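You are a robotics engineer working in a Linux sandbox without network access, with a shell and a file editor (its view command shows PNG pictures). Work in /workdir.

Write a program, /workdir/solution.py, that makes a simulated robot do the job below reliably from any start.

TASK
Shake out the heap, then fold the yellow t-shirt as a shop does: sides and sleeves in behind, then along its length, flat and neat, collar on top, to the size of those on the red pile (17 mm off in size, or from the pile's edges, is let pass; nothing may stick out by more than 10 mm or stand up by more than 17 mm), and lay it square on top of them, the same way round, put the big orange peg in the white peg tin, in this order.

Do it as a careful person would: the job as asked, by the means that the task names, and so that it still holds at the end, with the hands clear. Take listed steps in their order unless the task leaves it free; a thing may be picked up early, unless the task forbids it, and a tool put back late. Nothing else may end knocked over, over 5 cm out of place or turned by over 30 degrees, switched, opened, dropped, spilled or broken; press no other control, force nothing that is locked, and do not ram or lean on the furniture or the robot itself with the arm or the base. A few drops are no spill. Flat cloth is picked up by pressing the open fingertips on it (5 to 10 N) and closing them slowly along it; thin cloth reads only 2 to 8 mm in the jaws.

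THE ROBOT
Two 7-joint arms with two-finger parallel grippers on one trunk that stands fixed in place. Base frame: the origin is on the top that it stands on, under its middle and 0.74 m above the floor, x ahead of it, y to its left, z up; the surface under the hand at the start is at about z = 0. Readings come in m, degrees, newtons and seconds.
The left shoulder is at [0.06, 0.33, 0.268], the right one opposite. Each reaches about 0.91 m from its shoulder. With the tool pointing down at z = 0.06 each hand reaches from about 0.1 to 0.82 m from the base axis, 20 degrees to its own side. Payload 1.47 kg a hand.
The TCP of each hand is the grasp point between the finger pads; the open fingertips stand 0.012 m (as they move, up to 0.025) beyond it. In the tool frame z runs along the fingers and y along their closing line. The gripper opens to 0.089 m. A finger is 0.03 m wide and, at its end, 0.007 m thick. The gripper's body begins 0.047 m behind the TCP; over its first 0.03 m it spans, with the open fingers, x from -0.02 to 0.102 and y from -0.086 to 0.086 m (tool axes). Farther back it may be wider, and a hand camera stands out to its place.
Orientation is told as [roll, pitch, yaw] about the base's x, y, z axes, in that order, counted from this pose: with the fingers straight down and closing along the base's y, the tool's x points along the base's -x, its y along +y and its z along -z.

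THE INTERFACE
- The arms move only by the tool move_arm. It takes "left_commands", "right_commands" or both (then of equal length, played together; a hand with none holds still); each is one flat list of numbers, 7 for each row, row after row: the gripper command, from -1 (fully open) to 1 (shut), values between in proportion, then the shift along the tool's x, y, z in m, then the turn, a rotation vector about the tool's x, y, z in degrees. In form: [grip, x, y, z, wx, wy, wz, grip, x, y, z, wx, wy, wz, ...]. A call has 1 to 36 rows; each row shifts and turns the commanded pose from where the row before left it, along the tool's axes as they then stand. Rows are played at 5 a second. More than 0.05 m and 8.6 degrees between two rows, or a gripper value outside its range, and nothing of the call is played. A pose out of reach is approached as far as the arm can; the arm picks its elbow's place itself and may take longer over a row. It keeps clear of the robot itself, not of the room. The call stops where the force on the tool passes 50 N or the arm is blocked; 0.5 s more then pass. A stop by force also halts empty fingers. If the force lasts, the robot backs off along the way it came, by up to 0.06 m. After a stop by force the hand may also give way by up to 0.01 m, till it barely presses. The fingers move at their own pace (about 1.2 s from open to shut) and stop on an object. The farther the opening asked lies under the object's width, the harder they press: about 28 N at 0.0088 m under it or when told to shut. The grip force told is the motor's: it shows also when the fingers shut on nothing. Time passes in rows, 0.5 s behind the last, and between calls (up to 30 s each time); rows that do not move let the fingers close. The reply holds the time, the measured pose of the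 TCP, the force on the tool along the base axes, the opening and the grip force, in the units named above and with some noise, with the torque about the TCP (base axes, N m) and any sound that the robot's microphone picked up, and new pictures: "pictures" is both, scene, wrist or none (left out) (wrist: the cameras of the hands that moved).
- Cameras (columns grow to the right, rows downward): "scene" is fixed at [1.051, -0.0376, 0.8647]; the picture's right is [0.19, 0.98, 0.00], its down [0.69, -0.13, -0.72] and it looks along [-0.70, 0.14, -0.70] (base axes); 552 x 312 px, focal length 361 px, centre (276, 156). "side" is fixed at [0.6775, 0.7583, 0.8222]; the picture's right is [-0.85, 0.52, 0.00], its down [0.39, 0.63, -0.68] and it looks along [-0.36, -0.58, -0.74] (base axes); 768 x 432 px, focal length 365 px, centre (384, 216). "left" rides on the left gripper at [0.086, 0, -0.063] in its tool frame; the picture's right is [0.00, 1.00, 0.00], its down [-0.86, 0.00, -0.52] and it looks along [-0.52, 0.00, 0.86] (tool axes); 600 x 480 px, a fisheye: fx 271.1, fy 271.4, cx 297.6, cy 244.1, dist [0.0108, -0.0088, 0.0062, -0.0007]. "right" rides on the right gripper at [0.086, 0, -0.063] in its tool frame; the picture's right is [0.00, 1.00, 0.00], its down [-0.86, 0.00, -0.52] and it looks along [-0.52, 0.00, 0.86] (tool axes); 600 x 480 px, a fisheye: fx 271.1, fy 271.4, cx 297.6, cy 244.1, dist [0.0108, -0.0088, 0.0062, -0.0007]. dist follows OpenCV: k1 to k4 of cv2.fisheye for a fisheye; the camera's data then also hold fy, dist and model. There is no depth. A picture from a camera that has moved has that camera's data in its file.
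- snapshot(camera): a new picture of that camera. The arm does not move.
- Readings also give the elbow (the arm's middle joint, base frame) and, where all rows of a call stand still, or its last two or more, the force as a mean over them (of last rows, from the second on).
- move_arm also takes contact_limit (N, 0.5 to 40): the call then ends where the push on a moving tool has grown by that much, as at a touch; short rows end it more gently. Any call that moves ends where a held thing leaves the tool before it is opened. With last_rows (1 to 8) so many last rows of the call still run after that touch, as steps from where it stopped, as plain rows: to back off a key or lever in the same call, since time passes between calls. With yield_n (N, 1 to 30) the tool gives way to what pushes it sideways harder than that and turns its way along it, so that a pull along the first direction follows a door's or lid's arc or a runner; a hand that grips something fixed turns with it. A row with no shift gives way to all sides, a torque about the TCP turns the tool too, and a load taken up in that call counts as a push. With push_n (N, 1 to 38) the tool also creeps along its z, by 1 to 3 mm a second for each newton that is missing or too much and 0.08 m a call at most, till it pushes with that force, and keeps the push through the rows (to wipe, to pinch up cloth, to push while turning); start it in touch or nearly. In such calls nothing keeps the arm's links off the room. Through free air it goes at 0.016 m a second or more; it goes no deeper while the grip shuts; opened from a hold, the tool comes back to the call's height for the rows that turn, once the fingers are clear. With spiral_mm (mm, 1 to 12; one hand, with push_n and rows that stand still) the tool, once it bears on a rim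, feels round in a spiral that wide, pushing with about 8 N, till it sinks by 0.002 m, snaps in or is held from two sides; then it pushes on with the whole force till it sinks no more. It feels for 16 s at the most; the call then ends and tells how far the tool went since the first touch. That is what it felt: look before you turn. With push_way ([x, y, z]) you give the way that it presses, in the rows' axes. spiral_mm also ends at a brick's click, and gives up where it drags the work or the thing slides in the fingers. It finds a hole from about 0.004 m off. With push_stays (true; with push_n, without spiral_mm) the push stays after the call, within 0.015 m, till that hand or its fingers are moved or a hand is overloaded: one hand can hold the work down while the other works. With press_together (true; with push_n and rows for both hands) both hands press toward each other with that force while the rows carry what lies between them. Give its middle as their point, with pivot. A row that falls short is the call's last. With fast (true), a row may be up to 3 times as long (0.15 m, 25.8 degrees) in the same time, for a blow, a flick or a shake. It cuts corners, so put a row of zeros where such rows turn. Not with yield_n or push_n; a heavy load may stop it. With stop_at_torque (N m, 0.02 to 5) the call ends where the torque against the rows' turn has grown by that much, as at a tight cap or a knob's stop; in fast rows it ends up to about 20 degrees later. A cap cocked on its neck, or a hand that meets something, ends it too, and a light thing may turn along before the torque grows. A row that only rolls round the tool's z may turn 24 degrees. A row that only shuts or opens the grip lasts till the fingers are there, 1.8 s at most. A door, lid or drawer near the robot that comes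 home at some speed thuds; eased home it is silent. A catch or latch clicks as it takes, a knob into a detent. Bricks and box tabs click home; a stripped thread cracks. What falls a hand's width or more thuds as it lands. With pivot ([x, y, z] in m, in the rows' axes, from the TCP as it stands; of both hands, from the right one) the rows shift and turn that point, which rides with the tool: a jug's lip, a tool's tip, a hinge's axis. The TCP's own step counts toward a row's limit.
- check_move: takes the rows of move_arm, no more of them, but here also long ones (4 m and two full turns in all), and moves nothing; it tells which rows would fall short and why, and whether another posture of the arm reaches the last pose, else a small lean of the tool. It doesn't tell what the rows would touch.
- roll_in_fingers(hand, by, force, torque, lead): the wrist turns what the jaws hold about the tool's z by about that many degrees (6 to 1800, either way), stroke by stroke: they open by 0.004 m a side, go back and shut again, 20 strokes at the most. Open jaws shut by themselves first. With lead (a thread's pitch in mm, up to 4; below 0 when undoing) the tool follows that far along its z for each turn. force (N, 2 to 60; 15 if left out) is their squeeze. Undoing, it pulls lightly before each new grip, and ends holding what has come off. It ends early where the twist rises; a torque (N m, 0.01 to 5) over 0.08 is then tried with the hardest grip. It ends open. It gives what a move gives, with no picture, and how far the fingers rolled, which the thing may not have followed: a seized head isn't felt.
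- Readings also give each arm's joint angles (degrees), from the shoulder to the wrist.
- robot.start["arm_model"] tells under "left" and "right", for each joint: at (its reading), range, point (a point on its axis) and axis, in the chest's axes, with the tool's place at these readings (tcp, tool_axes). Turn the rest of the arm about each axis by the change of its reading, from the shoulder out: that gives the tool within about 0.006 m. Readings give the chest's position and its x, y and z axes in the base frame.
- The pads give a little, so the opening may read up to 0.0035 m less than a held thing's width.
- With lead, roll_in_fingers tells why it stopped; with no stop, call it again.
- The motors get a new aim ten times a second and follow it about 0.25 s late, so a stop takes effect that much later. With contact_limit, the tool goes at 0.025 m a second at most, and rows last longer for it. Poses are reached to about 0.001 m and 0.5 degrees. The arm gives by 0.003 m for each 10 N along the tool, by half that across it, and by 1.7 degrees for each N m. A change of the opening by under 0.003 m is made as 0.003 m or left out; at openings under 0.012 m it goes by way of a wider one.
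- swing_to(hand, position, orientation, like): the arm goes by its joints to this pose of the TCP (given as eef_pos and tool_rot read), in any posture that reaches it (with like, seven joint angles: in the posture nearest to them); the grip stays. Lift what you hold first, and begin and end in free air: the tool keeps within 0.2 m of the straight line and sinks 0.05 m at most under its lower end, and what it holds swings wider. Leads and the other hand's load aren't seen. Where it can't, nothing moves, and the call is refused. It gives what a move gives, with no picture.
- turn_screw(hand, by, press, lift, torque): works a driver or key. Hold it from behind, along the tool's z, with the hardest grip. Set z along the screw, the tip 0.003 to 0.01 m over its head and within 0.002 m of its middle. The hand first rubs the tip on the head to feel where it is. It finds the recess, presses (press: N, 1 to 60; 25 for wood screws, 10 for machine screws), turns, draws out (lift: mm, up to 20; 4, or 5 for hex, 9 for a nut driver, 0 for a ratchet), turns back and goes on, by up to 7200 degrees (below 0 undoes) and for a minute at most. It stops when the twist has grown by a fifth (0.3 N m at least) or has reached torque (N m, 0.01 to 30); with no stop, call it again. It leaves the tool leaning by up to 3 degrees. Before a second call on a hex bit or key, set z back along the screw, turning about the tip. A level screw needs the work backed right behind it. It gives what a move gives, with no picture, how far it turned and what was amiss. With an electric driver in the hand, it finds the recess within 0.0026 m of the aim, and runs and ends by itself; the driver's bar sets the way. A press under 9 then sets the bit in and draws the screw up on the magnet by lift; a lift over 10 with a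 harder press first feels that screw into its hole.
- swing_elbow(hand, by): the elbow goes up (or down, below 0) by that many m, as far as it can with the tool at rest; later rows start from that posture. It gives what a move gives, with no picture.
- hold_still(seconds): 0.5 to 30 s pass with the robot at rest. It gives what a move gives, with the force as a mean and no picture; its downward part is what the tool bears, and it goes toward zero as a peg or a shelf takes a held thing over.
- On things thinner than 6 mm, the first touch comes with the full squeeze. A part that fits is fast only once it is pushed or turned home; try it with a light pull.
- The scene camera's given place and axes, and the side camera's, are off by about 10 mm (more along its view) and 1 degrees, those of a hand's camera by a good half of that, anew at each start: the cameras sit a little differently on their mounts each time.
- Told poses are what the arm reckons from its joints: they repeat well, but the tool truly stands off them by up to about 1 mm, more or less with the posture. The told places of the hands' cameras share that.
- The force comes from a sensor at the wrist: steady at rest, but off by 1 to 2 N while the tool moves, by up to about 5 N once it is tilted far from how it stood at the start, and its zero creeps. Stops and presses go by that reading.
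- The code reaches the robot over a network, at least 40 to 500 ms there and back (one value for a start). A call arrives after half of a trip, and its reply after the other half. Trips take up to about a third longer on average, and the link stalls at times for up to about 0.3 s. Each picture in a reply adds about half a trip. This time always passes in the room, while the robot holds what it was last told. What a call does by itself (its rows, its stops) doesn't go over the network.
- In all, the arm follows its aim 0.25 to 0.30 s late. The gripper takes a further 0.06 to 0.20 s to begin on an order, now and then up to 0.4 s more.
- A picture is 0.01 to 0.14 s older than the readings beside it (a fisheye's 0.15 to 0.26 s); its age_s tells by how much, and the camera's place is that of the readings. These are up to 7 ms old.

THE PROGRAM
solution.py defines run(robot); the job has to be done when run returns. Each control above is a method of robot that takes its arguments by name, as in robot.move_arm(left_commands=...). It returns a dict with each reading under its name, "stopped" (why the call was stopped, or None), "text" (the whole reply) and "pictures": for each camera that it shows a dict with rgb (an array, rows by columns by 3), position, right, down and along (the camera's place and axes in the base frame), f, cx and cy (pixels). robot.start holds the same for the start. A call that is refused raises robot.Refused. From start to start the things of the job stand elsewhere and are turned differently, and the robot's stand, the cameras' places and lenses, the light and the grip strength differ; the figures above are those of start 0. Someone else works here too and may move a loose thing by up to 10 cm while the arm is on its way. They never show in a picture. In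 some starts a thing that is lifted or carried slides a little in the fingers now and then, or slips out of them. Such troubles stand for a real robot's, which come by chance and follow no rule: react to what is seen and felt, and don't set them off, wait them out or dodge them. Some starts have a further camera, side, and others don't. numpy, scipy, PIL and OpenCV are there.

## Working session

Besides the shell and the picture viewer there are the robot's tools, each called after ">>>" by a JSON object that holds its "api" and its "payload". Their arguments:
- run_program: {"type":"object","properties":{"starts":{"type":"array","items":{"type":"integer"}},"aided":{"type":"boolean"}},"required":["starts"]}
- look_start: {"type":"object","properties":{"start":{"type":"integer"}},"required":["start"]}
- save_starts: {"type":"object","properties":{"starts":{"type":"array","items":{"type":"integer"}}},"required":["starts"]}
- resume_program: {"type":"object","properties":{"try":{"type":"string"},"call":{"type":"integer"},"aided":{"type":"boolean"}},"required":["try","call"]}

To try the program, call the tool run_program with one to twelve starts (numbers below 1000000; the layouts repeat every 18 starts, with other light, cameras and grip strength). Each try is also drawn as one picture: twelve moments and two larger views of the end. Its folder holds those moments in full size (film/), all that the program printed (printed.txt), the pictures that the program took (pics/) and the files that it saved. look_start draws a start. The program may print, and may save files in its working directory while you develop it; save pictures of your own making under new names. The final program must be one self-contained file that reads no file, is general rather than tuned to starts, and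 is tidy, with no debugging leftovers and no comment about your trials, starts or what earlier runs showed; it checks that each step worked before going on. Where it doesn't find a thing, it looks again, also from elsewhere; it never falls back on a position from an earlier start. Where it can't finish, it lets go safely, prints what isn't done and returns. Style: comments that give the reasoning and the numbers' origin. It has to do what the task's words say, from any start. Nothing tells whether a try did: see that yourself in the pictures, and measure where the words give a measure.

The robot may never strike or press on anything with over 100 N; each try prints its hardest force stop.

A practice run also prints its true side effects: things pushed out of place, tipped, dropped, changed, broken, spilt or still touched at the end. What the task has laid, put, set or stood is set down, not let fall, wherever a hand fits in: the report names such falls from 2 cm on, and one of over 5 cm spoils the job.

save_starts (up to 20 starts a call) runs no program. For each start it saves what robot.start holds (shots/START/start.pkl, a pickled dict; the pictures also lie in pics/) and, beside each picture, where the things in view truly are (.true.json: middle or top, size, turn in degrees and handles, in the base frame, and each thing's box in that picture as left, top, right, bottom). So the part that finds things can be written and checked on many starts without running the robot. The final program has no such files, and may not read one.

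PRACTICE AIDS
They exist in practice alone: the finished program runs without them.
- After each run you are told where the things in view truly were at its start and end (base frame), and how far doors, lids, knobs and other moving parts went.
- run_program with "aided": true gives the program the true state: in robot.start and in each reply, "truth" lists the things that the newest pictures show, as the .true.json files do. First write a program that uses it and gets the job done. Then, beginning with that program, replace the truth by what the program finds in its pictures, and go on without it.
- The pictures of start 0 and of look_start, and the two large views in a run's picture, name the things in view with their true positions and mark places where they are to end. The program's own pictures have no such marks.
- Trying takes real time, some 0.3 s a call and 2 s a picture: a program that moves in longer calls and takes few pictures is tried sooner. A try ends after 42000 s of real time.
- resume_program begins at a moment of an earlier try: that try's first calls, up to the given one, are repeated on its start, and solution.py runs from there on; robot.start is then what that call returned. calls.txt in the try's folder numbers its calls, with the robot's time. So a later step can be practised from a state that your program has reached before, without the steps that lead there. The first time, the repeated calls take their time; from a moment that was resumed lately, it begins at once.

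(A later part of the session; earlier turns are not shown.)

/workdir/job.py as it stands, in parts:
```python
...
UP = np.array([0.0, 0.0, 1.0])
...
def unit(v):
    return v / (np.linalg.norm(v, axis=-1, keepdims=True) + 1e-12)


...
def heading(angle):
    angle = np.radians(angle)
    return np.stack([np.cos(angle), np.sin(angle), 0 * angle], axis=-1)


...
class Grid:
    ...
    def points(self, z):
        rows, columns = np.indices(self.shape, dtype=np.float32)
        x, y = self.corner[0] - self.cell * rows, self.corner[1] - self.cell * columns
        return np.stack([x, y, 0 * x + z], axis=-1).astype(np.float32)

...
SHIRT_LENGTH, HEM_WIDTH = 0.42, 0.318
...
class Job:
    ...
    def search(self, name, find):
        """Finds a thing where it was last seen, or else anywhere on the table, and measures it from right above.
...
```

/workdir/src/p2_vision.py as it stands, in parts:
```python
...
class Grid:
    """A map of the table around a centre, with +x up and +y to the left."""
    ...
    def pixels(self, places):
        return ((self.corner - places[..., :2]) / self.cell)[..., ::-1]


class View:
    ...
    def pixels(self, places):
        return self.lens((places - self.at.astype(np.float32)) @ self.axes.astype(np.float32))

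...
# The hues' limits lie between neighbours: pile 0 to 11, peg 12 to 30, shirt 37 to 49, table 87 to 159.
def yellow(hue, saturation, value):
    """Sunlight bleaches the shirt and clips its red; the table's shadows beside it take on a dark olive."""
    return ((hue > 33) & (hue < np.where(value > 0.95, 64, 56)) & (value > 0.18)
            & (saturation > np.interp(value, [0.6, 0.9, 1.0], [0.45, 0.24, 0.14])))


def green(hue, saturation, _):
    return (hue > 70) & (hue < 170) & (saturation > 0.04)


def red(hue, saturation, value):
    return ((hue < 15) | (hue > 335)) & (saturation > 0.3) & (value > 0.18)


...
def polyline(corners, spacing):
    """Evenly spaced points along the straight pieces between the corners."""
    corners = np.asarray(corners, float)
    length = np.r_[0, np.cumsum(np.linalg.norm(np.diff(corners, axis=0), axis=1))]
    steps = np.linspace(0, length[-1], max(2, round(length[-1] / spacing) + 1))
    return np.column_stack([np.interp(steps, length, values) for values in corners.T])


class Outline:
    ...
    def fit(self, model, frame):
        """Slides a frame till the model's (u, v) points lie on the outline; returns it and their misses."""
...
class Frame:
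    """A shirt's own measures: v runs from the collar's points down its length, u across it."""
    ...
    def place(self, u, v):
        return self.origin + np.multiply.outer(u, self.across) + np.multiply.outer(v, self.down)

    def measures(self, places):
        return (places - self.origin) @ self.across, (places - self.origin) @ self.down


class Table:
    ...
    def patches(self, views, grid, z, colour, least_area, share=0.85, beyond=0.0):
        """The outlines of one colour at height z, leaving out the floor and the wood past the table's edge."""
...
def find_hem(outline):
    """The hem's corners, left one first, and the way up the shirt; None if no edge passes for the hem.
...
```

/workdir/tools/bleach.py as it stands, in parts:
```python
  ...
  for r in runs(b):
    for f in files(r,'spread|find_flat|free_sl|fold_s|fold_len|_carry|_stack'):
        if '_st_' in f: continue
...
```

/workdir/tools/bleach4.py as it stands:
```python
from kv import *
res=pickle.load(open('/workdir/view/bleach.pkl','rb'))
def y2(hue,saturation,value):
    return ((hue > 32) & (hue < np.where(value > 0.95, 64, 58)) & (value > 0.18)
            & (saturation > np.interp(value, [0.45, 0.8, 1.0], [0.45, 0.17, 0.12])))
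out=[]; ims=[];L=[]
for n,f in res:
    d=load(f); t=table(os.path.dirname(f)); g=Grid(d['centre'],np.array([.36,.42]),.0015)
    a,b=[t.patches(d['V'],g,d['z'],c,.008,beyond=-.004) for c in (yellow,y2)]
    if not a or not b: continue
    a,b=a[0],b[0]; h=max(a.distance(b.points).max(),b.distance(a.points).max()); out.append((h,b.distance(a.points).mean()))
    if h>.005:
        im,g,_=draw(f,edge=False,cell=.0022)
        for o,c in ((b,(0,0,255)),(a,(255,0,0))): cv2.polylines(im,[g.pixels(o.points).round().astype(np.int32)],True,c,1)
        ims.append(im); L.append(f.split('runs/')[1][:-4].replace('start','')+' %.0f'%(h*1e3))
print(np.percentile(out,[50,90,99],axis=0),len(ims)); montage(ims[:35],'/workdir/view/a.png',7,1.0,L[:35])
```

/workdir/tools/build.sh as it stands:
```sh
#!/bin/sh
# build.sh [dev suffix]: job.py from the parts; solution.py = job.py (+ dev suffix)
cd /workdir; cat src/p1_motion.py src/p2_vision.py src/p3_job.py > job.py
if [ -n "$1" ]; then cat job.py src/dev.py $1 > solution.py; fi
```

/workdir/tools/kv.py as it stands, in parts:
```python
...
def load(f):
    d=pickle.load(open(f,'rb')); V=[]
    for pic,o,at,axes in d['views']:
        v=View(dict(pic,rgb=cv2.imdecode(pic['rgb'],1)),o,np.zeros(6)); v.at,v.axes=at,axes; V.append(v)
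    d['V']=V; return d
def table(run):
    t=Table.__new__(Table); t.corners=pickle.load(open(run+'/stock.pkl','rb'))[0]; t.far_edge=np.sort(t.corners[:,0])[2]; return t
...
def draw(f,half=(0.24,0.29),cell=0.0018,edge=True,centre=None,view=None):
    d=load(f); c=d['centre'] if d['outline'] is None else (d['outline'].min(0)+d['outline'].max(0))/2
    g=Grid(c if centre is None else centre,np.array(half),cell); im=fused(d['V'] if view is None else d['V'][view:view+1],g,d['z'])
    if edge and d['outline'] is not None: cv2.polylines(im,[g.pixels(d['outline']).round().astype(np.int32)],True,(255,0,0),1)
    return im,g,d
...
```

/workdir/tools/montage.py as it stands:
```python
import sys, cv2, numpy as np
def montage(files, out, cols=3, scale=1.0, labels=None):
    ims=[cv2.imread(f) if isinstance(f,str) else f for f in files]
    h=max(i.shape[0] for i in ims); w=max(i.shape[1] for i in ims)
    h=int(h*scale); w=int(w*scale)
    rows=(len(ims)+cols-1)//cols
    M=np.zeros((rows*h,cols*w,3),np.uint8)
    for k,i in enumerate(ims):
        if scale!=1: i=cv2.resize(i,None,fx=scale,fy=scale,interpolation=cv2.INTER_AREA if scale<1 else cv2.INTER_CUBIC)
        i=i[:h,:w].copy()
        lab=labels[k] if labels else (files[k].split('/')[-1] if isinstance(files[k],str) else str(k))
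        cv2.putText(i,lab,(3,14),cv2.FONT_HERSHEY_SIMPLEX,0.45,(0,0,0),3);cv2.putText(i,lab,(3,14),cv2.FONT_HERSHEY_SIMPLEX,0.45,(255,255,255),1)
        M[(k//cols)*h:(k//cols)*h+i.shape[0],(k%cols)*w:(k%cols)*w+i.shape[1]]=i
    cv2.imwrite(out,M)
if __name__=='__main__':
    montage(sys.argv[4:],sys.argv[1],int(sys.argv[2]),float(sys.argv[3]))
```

View /workdir/view/a.png

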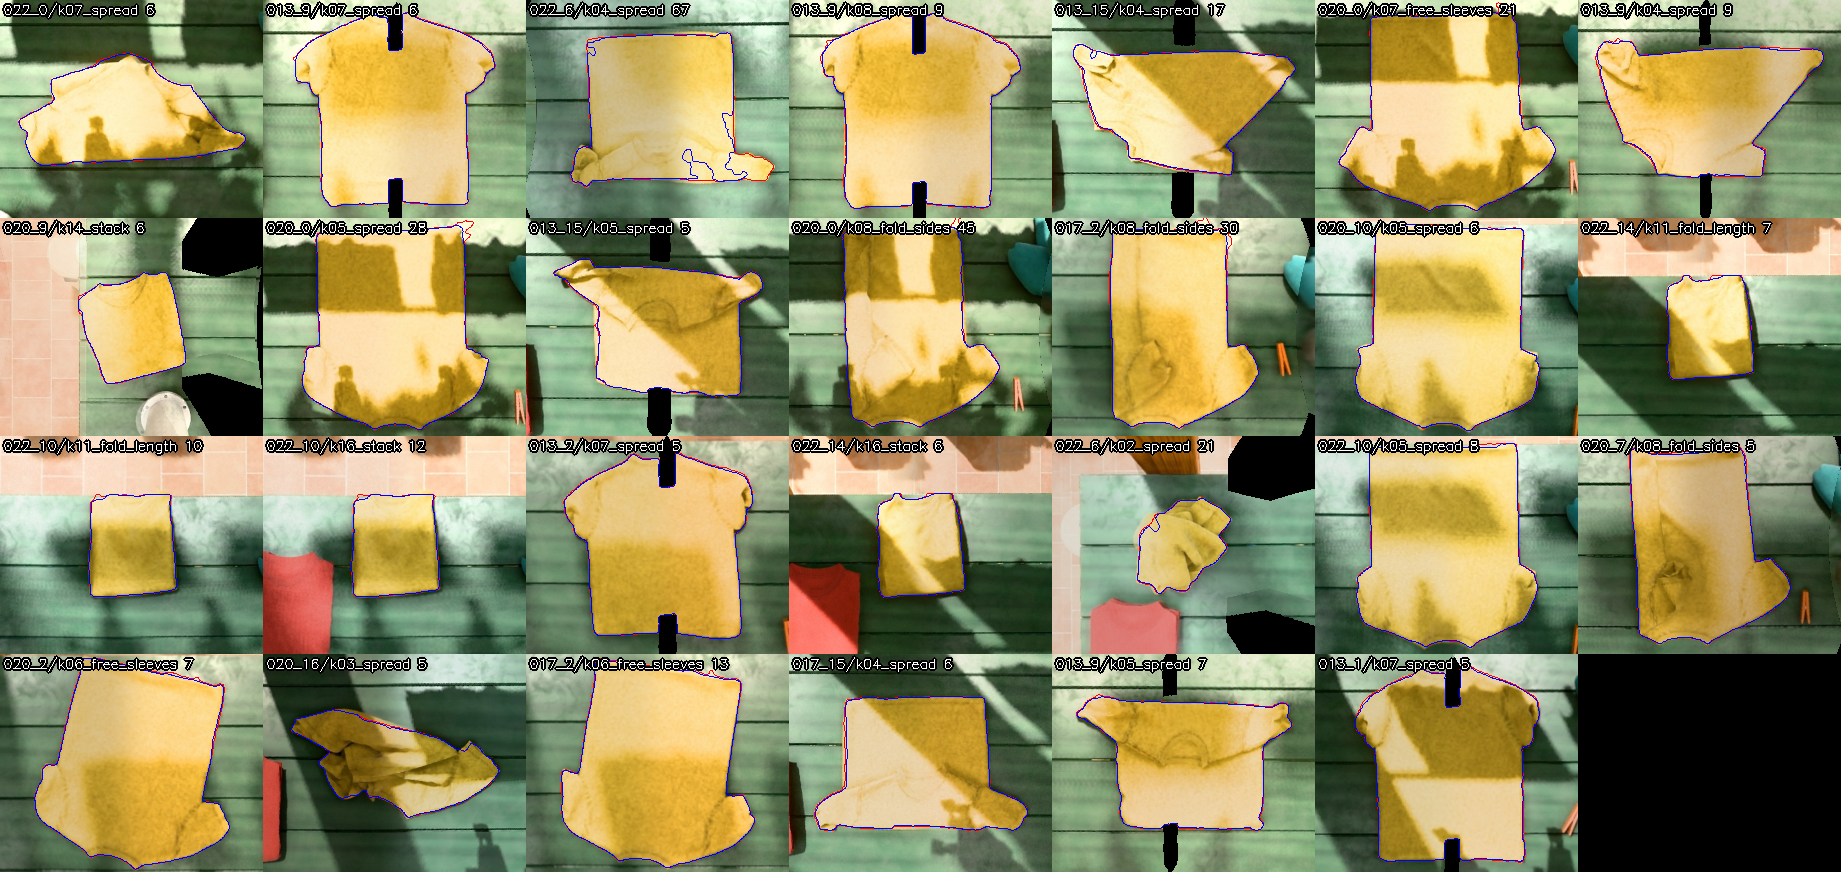

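```bash
cd /workdir/tools && python3 - <<'EOF'
s=open('bleach4.py').read()
a=s.index("    return ((hue > 32)"); b=s.index("out=[]")
s=s[:a]+"""    least = np.interp(value, [0.45, 0.8, 1.0], [0.45, 0.17, 0.12]) + np.interp(hue, [48, 64], [0, 0.07])
    return (hue > 33) & (hue < np.where(value > 0.95, 64, 56)) & (value > 0.18) & (saturation > least)
"""+s[b:]
open('bleach4.py','w').write(s)
EOF
python3 bleach4.py
```

```text
[[0.002 0.001]
 [0.004 0.001]
 [0.008 0.001]] 11
```

View /workdir/view/a.png

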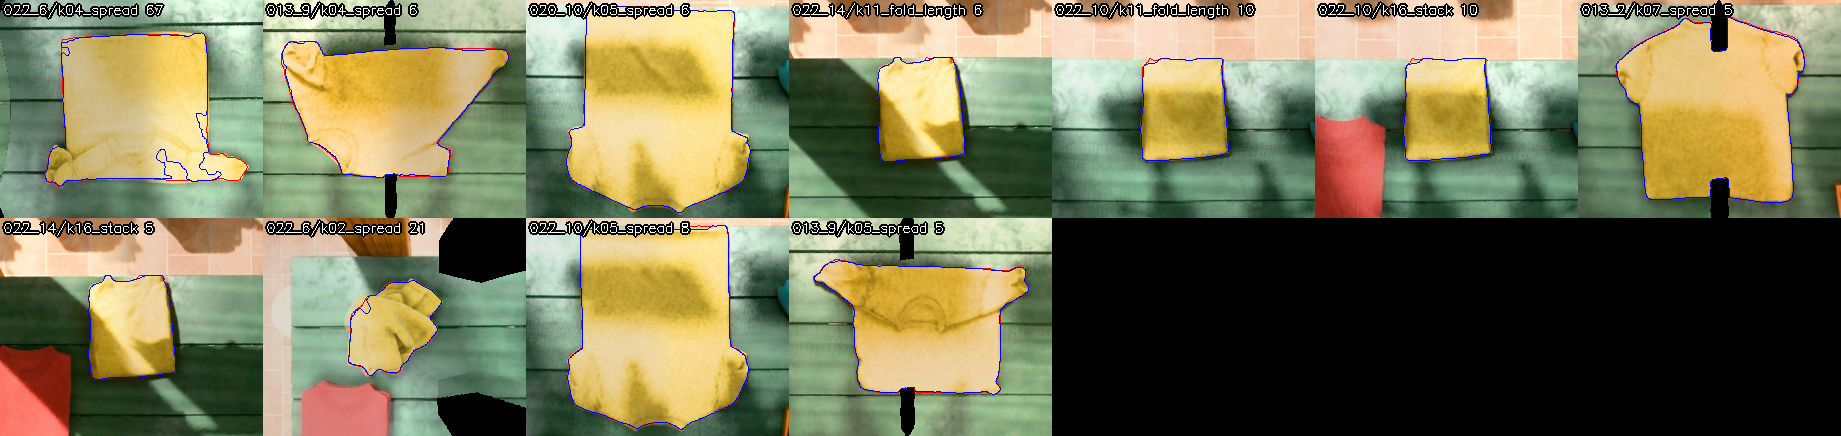

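```bash
cd /workdir && python3 - <<'EOF'
p='src/p2_vision.py'; s=open(p).read()
a=s.index('def yellow('); b=s.index('def green(')
s=s[:a]+'''def yellow(hue, saturation, value):
    """Sunlight bleaches the shirt and clips its red. Glare on the planks is paler and greener; their shade, olive."""
    least = np.interp(value, [0.45, 0.8, 1.0], [0.45, 0.17, 0.12]) + np.interp(hue, [48, 64], [0, 0.07])
    return (hue > 33) & (hue < np.where(value > 0.95, 64, 56)) & (value > 0.18) & (saturation > least)


'''+s[b:]
open(p,'w').write(s)
EOF
sh tools/build.sh; cd tools; cat > hem2.py <<'EOF'
from kv import *
res=pickle.load(open('/workdir/view/bleach.pkl','rb'))
def hem2(outline):
    best,least=None,1
    for angle in range(-24,25,12):
      for turn in (0,180):
        inward=heading(angle+turn); fr=Frame(outline.centre,inward); u,v=fr.measures(outline.points)
        near=(v>v.min()+.05)&(v<v.min()+.12)
        fr=Frame(fr.place((u[near].min()+u[near].max())/2,v.min()+.01),inward)
        for w in (.28,.30,.32):
            model=polyline([(-w/2,.13),(-w/2,0),(w/2,0),(w/2,.13)],.01)
            f,miss=outline.fit(model,fr); s=miss.mean()
            if s<least and abs(f.down[0])>.88: best,least=(f,w),s
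    return best,least
rows=[]
for n,f in res:
    if not re.search('spread',f) or '/013' in f or 'k02' in f: continue
    d=load(f); t=table(os.path.dirname(f)); g=Grid(d['centre'],np.array([.36,.42]),.0015)
    o=t.patches(d['V'],g,d['z'],yellow,.008,beyond=-.004)[0]
    b,s=hem2(o); rows.append((s,bool(find_hem(o)),f,b))
rows.sort(key=lambda r:r[0]); print([(round(r[0]*1e3,1),int(r[1])) for r in rows])
ims=[];L=[]
for s,old,f,b in [r for r in rows if (r[0]>.0045 or not r[1])][:35]:
    im,g,_=draw(f,cell=.0022); w=b[1]
    cv2.polylines(im,[g.pixels(b[0].place(np.array([-w/2,-w/2,w/2,w/2]),np.array([.13,0,0,.13]))).round().astype(np.int32)],False,(0,0,255),1)
    ims.append(im); L.append(f.split('runs/')[1][:-11].replace('start','')+' %.1f %d'%(s*1e3,old))
montage(ims,'/workdir/view/a.png',7,1.0,L)
EOF
time python3 hem2.py
```

```text
[(np.float64(1.1), 1), (np.float64(1.3), 1), (np.float64(1.3), 1), (np.float64(1.4), 1), (np.float64(1.4), 1), (np.float64(1.4), 1), (np.float64(1.4), 1), (np.float64(1.4), 1), (np.float64(1.4), 1), (np.float64(1.5), 1), (np.float64(1.5), 1), (np.float64(1.5), 1), (np.float64(1.5), 1), (np.float64(1.5), 1), (np.float64(1.6), 1), (np.float64(1.6), 1), (np.float64(1.6), 1), (np.float64(1.6), 1), (np.float64(1.6), 1), (np.float64(1.6), 1), (np.float64(1.7), 1), (np.float64(1.7), 1), (np.float64(1.7), 1), (np.float64(1.7), 1), (np.float64(1.7), 1), (np.float64(1.7), 1), (np.float64(1.7), 1), (np.float64(1.8), 1), (np.float64(1.8), 1), (np.float64(1.8), 1), (np.float64(1.8), 1), (np.float64(1.9), 1), (np.float64(1.9), 1), (np.float64(1.9), 1), (np.float64(1.9), 1), (np.float64(1.9), 1), (np.float64(2.0), 1), (np.float64(2.0), 1), (np.float64(2.0), 1), (np.float64(2.0), 1), (np.float64(2.0), 1), (np.float64(2.0), 1), (np.float64(2.0), 1), (np.float64(2.0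), 1), (np.float64(2.0), 1), (np.float64(2.0), 1), (np.float64(2.1), 1), (np.float64(2.1), 1), (np.float64(2.1), 1), (np.float64(2.2), 1), (np.float64(2.3), 1), (np.float64(2.3), 1), (np.float64(2.3), 1), (np.float64(2.3), 1), (np.float64(2.4), 1), (np.float64(2.5), 1), (np.float64(2.5), 1), (np.float64(2.5), 1), (np.float64(2.5), 1), (np.float64(2.5), 1), (np.float64(2.6), 1), (np.float64(2.6), 1), (np.float64(2.7), 1), (np.float64(2.7), 1), (np.float64(2.8), 1), (np.float64(2.8), 1), (np.float64(2.9), 1), (np.float64(2.9), 1), (np.float64(2.9), 1), (np.float64(3.0), 1), (np.float64(3.1), 1), (np.float64(3.1), 1), (np.float64(3.3), 1), (np.float64(3.8), 1), (np.float64(4.2), 1), (np.float64(4.4), 0), (np.float64(6.6), 0), (np.float64(7.0), 0), (np.float64(7.1), 0), (np.float64(7.2), 0), (np.float64(7.2), 0), (np.float64(7.5), 0), (np.float64(7.5), 0), (np.float64(7.9), 0), (np.float64(7.9), 0), (np.float64(7.9), 0), (np.float64(8.0), 0), (np.float64(8.0), 0), (np.float64(8.1), 0), (np.float64(8.1), 0), (np.float64(8.1), 0), (np.float64(8.1), 0), (np.float64(8.1), 0), (np.float64(8.2), 0), (np.float64(8.2), 0), (np.float64(8.3), 0), (np.float64(8.4), 0), (np.float64(8.4), 0), (np.float64(8.6), 0), (np.float64(8.6), 0), (np.float64(8.6), 0), (np.float64(8.8), 0), (np.float64(8.8), 0), (np.float64(8.8), 0), (np.float64(8.9), 0), (np.float64(8.9), 0), (np.float64(9.0), 0), (np.float64(9.1), 0), (np.float64(9.2), 0), (np.float64(9.2), 0), (np.float64(9.3), 0), (np.float64(9.7), 0), (np.float64(9.8), 0), (np.float64(10.0), 0), (np.float64(10.1), 0), (np.float64(10.2), 0), (np.float64(10.3), 0), (np.float64(10.4), 0), (np.float64(10.4), 0), (np.float64(10.5), 0), (np.float64(11.1), 0), (np.float64(11.2), 0), (np.float64(11.4), 0), (np.float64(11.5), 0), (np.float64(11.8), 0),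 (np.float64(11.8), 0), (np.float64(11.8), 0), (np.float64(11.9), 0), (np.float64(11.9), 0), (np.float64(12.0), 0), (np.float64(12.2), 0), (np.float64(12.4), 0), (np.float64(12.4), 0), (np.float64(12.5), 0), (np.float64(12.8), 0), (np.float64(12.9), 0), (np.float64(12.9), 0), (np.float64(16.5), 0)]
real	0m23.476s
user	0m20.708s
sys	0m2.952s
```

View /workdir/view/a.png

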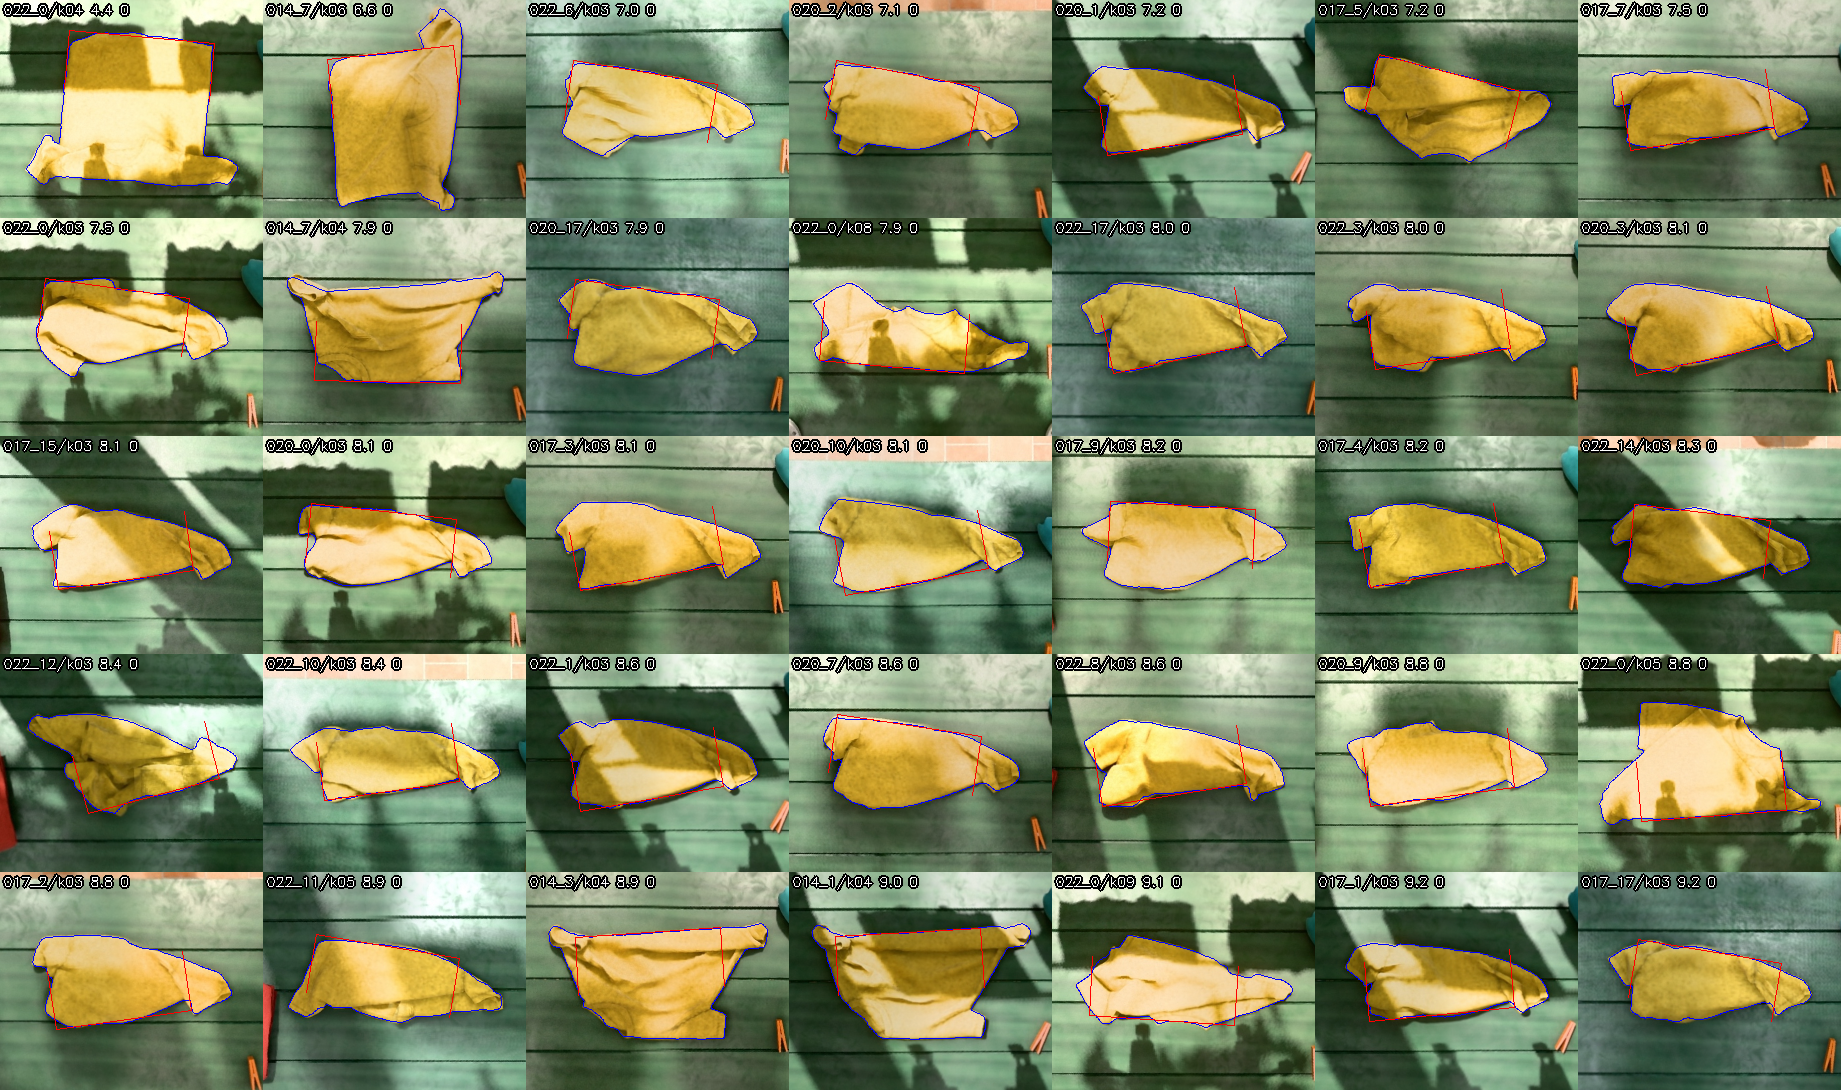

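```bash
cd /workdir/tools; cat > hem3.py <<'EOF'
from kv import *
res=pickle.load(open('/workdir/view/bleach.pkl','rb'))
def hem3(outline):
    best,least=None,1
    corners=[c[0] for c in outline.corners()]
    for a,b in itertools.permutations(corners,2):
        inward,width=np.cross(UP,unit(b-a)),np.linalg.norm(b-a)
        if not .75<width/HEM_WIDTH<1.15 or (outline.centre-a)@inward<.06 or abs(inward[0])<.88: continue
        w=max(width,.3)/2
        model=polyline([(-w,.12),(-w,0),(w,0),(w,.12)],.01)
        f,miss=outline.fit(model,Frame((a+b)/2,inward))
        s=max(p.mean() for p in (miss[:12],miss[12:-12],miss[-12:]))
        if s<least: best,least=(f,2*w),s
    return best,least
rows=[]
for n,f in res:
    if not re.search('spread|find_flat|free_sl',f) or 'k02' in f or '/013' in f: continue
    d=load(f); t=table(os.path.dirname(f)); g=Grid(d['centre'],np.array([.36,.42]),.0015)
    o=t.patches(d['V'],g,d['z'],yellow,.008,beyond=-.004)[0]
    b,s=hem3(o); rows.append((s,bool(find_hem(o)),f,b))
rows.sort(key=lambda r:r[0]); print(' '.join('%.1f%s'%(r[0]*1e3,'' if r[1] else '*') for r in rows))
ims=[];L=[]
for s,old,f,b in [r for r in rows if (r[0]>.006 or not r[1]) and r[3]][:21]:
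    im,g,_=draw(f,cell=.0022); w=b[1]
    cv2.polylines(im,[g.pixels(b[0].place(np.array([-w/2,-w/2,w/2,w/2]),np.array([.13,0,0,.13]))).round().astype(np.int32)],False,(0,0,255),1)
    ims.append(im); L.append(f.split('runs/')[1][:14].replace('start','')+' %.1f %d'%(s*1e3,old))
montage(ims,'/workdir/view/a.png',7,1.0,L)
EOF
time python3 hem3.py
```

```text
1.9 2.0 2.1 2.1 2.2 2.3 2.4 2.4 2.6 2.6 2.7 2.7 2.7 2.8 2.8 2.8 2.9 3.0 3.0 3.1 3.1 3.1 3.2 3.2 3.2 3.2 3.3 3.5 3.5 3.6 3.7 3.7 3.7 3.8 3.8 3.9 3.9 3.9 3.9 3.9 4.0 4.1 4.1 4.1 4.2 4.2 4.2 4.3 4.4 4.5 4.6 4.6 4.6 4.6 4.7 4.8 4.9 4.9 4.9 4.9 5.0 5.0 5.0 5.0 5.0 5.0 5.2 5.3 5.3 5.3 5.4 5.4 5.4 5.5 5.5 5.5 5.5 5.6 5.7 5.8 6.0 6.0* 6.1 6.3 6.4 6.5 6.5 6.6 6.7 6.7 6.9 7.2 7.3 7.5 7.6 7.6 7.6 7.7 7.7 7.8 8.0 8.1 8.2 8.4 8.4 8.5 8.6 9.1 9.1 9.2 9.2 9.4 9.4 9.4 9.6 9.7 10.4 10.6 10.7 10.8 10.9 10.9* 11.0 11.2 12.4* 12.8* 12.9 13.9 14.1 15.2* 16.0 16.1 16.1 16.2* 16.4 16.5 17.6* 17.8* 17.9* 18.3 18.4* 18.4* 18.5* 18.7* 18.9* 19.3* 19.6* 19.7* 19.8* 19.8* 20.1* 20.2* 20.3* 20.3* 20.7* 20.9* 21.1* 21.5* 21.5* 21.5* 21.5* 21.5* 21.9* 21.9* 22.2* 22.3* 22.3* 22.5* 22.8* 23.1* 23.4* 25.1* 25.4* 26.1* 27.5* 27.6* 28.4* 28.4* 28.7* 28.7* 29.0* 29.1* 29.4* 32.1* 41.7* 1000.0* 1000.0* 1000.0* 1000.0* 1000.0* 1000.0* 1000.0* 1000.0* 1000.0* 1000.0* 1000.0*
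real	0m17.581s
user	0m14.113s
sys	0m4.149s
```

View /workdir/view/a.png

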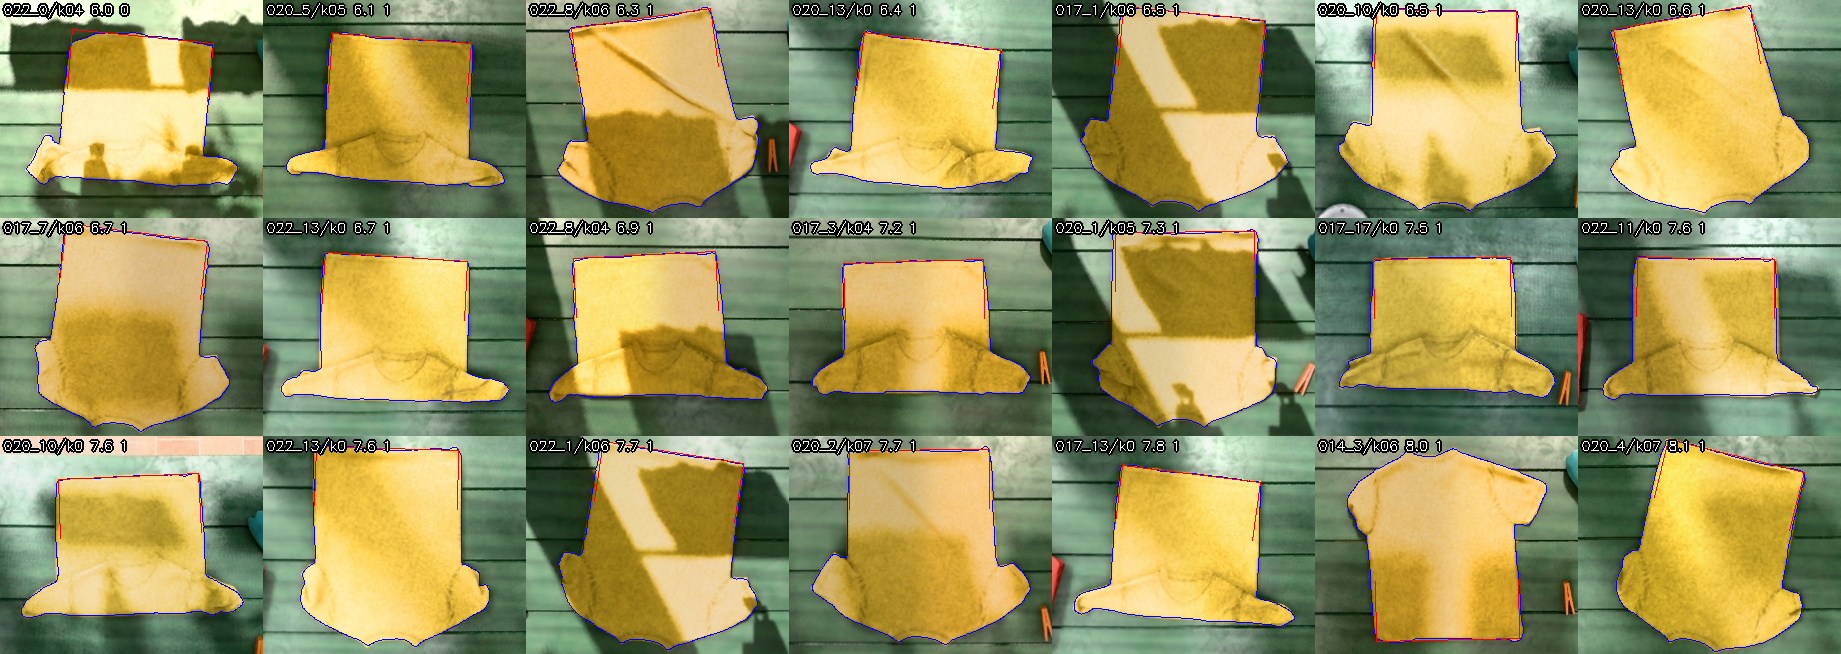

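```bash
cd /workdir/tools; cat > hem4.py <<'EOF'
from kv import *
res=pickle.load(open('/workdir/view/bleach.pkl','rb'))
def stretch(o,start,end):
    n=len(o.points); P=o.points[(start+np.arange((end-start)%n))%n]; c=P.mean(0); way=unit(P[len(P)//2:].mean(0)-c); fr=Frame(c,way)
    return fr,np.abs(fr.measures(P)[0]).mean()
def hem4(o):
    best,least=None,1
    idx=[o.tree.query(c[0])[1] for c in o.corners()]; n=len(o.points)
    for a,b in itertools.permutations(idx,2):
        if not .24<(b-a)%n*o.SPACING<.40: continue
        (s1,m1),(h,m2),(s2,m3)=stretch(o,a-60,a-12),stretch(o,a+12,b-12),stretch(o,b+12,b+60)
        inward=unit(s2.down-s1.down)
        if min(-s1.down@inward,h.across@inward)<.8: continue
        C=np.array([s.place(0,-h.measures(s.origin)[0]/(s.down@h.across)) for s in (s1,s2)])
        w=np.linalg.norm(C[0]-C[1])
        if not .85<w/HEM_WIDTH<1.12 or abs(inward[0])<.88: continue
        par=np.degrees(np.arccos(np.clip(-s1.down@s2.down,-1,1))); sq=np.degrees(np.arccos(np.clip(h.across@inward,-1,1)))
        s=max(max(m1,m2,m3)/.006,par/20,sq/16)
        if best is None or s<least: best,least=(C,inward,(m1*1e3,m2*1e3,m3*1e3,par,sq,w*1e3)),s
    return best,least if best else 9
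rows=[]
for n,f in res:
    if not re.search('spread|find_flat|free_sl',f) or 'k02' in f or '/013' in f: continue
    d=load(f); t=table(os.path.dirname(f)); g=Grid(d['centre'],np.array([.36,.42]),.0015)
    o=t.patches(d['V'],g,d['z'],yellow,.008,beyond=-.004)[0]
    b,s=hem4(o); rows.append((s,bool(find_hem(o)),f,b))
rows.sort(key=lambda r:r[0]); print(' '.join('%.2f%s'%(r[0],'' if r[1] else '*') for r in rows))
ims=[];L=[]
for s,old,f,b in [r for r in rows if (r[0]>.5 or not r[1]) and (r[3] or r[1])][:21]:
    im,g,_=draw(f,cell=.0022)
    if b: C,i,m=b; print(f[14:],np.round(m,1)); cv2.polylines(im,[g.pixels(np.array([C[0]+i*.12,C[0],C[1],C[1]+i*.12])).round().astype(np.int32)],False,(0,0,255),1)
    ims.append(im); L.append(f.split('runs/')[1][:15].replace('start','')+' %.2f %d'%(s,old))
montage(ims,'/workdir/view/a.png',7,1.0,L)
EOF
time python3 hem4.py
```

```text
0.09 0.09 0.10 0.11 0.11 0.11 0.11 0.11 0.12 0.12 0.12 0.13 0.13 0.13 0.14 0.14 0.14 0.15 0.15 0.15 0.15 0.15 0.15 0.16 0.16 0.16 0.16 0.16 0.16 0.16 0.16 0.16 0.17 0.17 0.17 0.18 0.18 0.18 0.18 0.18 0.19 0.19 0.19 0.19 0.19 0.19 0.19 0.19 0.19 0.19 0.20 0.20 0.20 0.20 0.20 0.20 0.20 0.20 0.20 0.20 0.21 0.21 0.21 0.21 0.21 0.21 0.22 0.22 0.22 0.22 0.22 0.22 0.22 0.22 0.23 0.23 0.23 0.23 0.23 0.23 0.24 0.24 0.24 0.24 0.25 0.25 0.25 0.25 0.26 0.26 0.26 0.26 0.26 0.26 0.26 0.26 0.26 0.27 0.27 0.27 0.27 0.28 0.28 0.28 0.29 0.29 0.30 0.30 0.30 0.30 0.31 0.31 0.32 0.33 0.33 0.33 0.34 0.34 0.35 0.35 0.35 0.37 0.38 0.38 0.40 0.40 0.41 0.42 0.42 0.46 0.47 0.57* 1.32* 1.58* 1.71* 1.75* 1.76* 1.83* 1.86* 1.93* 1.96* 1.97* 1.99* 2.03* 2.08* 2.13* 2.13* 2.17* 2.24* 2.25* 2.28* 2.33* 3.06* 3.23* 3.28* 9.00* 9.00* 9.00* 9.00* 9.00* 9.00* 9.00* 9.00* 9.00* 9.00* 9.00* 9.00* 9.00* 9.00* 9.00* 9.00* 9.00* 9.00* 9.00* 9.00*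 9.00* 9.00* 9.00* 9.00* 9.00* 9.00* 9.00* 9.00* 9.00* 9.00* 9.00* 9.00* 9.00* 9.00* 9.00* 9.00* 9.00* 9.00* 9.00* 9.00* 9.00*
022_start0/k04_spread.pkl [  0.6   3.4   0.7   5.1   1.5 310.8]
014_start7/k04_spread.pkl [  0.3   5.7   4.2  26.5   5.2 290.5]
020_start7/k03_spread.pkl [  4.4   9.5   7.8  23.5   8.8 342.9]
022_start0/k10_spread.pkl [  0.5   8.4   3.   23.2  27.3 316.9]
017_start1/k03_spread.pkl [  6.9   4.3   8.2  35.    0.9 354.7]
022_start13/k04_spread.pkl [  0.9   9.3   3.6  22.2  28.1 318.2]
020_start16/k05_spread.pkl [  0.6   8.    3.5  21.6  29.3 328.4]
020_start16/k04_spread.pkl [  0.7   8.2   3.7  20.7  29.7 330.7]
022_start12/k04_spread.pkl [  0.3   8.5   4.2  20.5  30.8 308.8]
020_start5/k04_spread.pkl [  0.2   8.4   4.2  18.9  31.4 322.5]
014_start5/k04_spread.pkl [  0.2  10.7   6.1  10.6  31.5 335.7]
017_start5/k04_spread.pkl [  0.3   8.7   3.5  19.1  31.8 320.5]
022_start0/k05_spread.pkl [  4.2  10.3   1.6  25.5  32.4 294.5]
020_start4/k04_spread.pkl [  0.2   8.8   4.9  14.   33.4 337.2]
017_start13/k04_spread.pkl [  0.3   8.5   4.6  22.1  34.  308.4]
017_start5/k05_spread.pkl [  1.   12.8   2.1  27.4   2.3 339.6]
014_start7/k06_spread.pkl [  4.4  13.    2.1   6.4  10.4 305.6]
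020_start13/k04_spread.pkl [  0.4   8.6   3.7  32.6  35.8 278.6]
017_start15/k03_spread.pkl [  8.2   2.3   8.3  45.1   5.8 348.2]
017_start5/k07_free_sleeves.pkl [  0.3  13.7   2.4  31.5   4.1 341.9]
020_start3/k03_spread.pkl [  8.5   4.    8.5  46.7   3.3 343.7]
real	0m15.804s
user	0m12.718s
sys	0m4.040s
```

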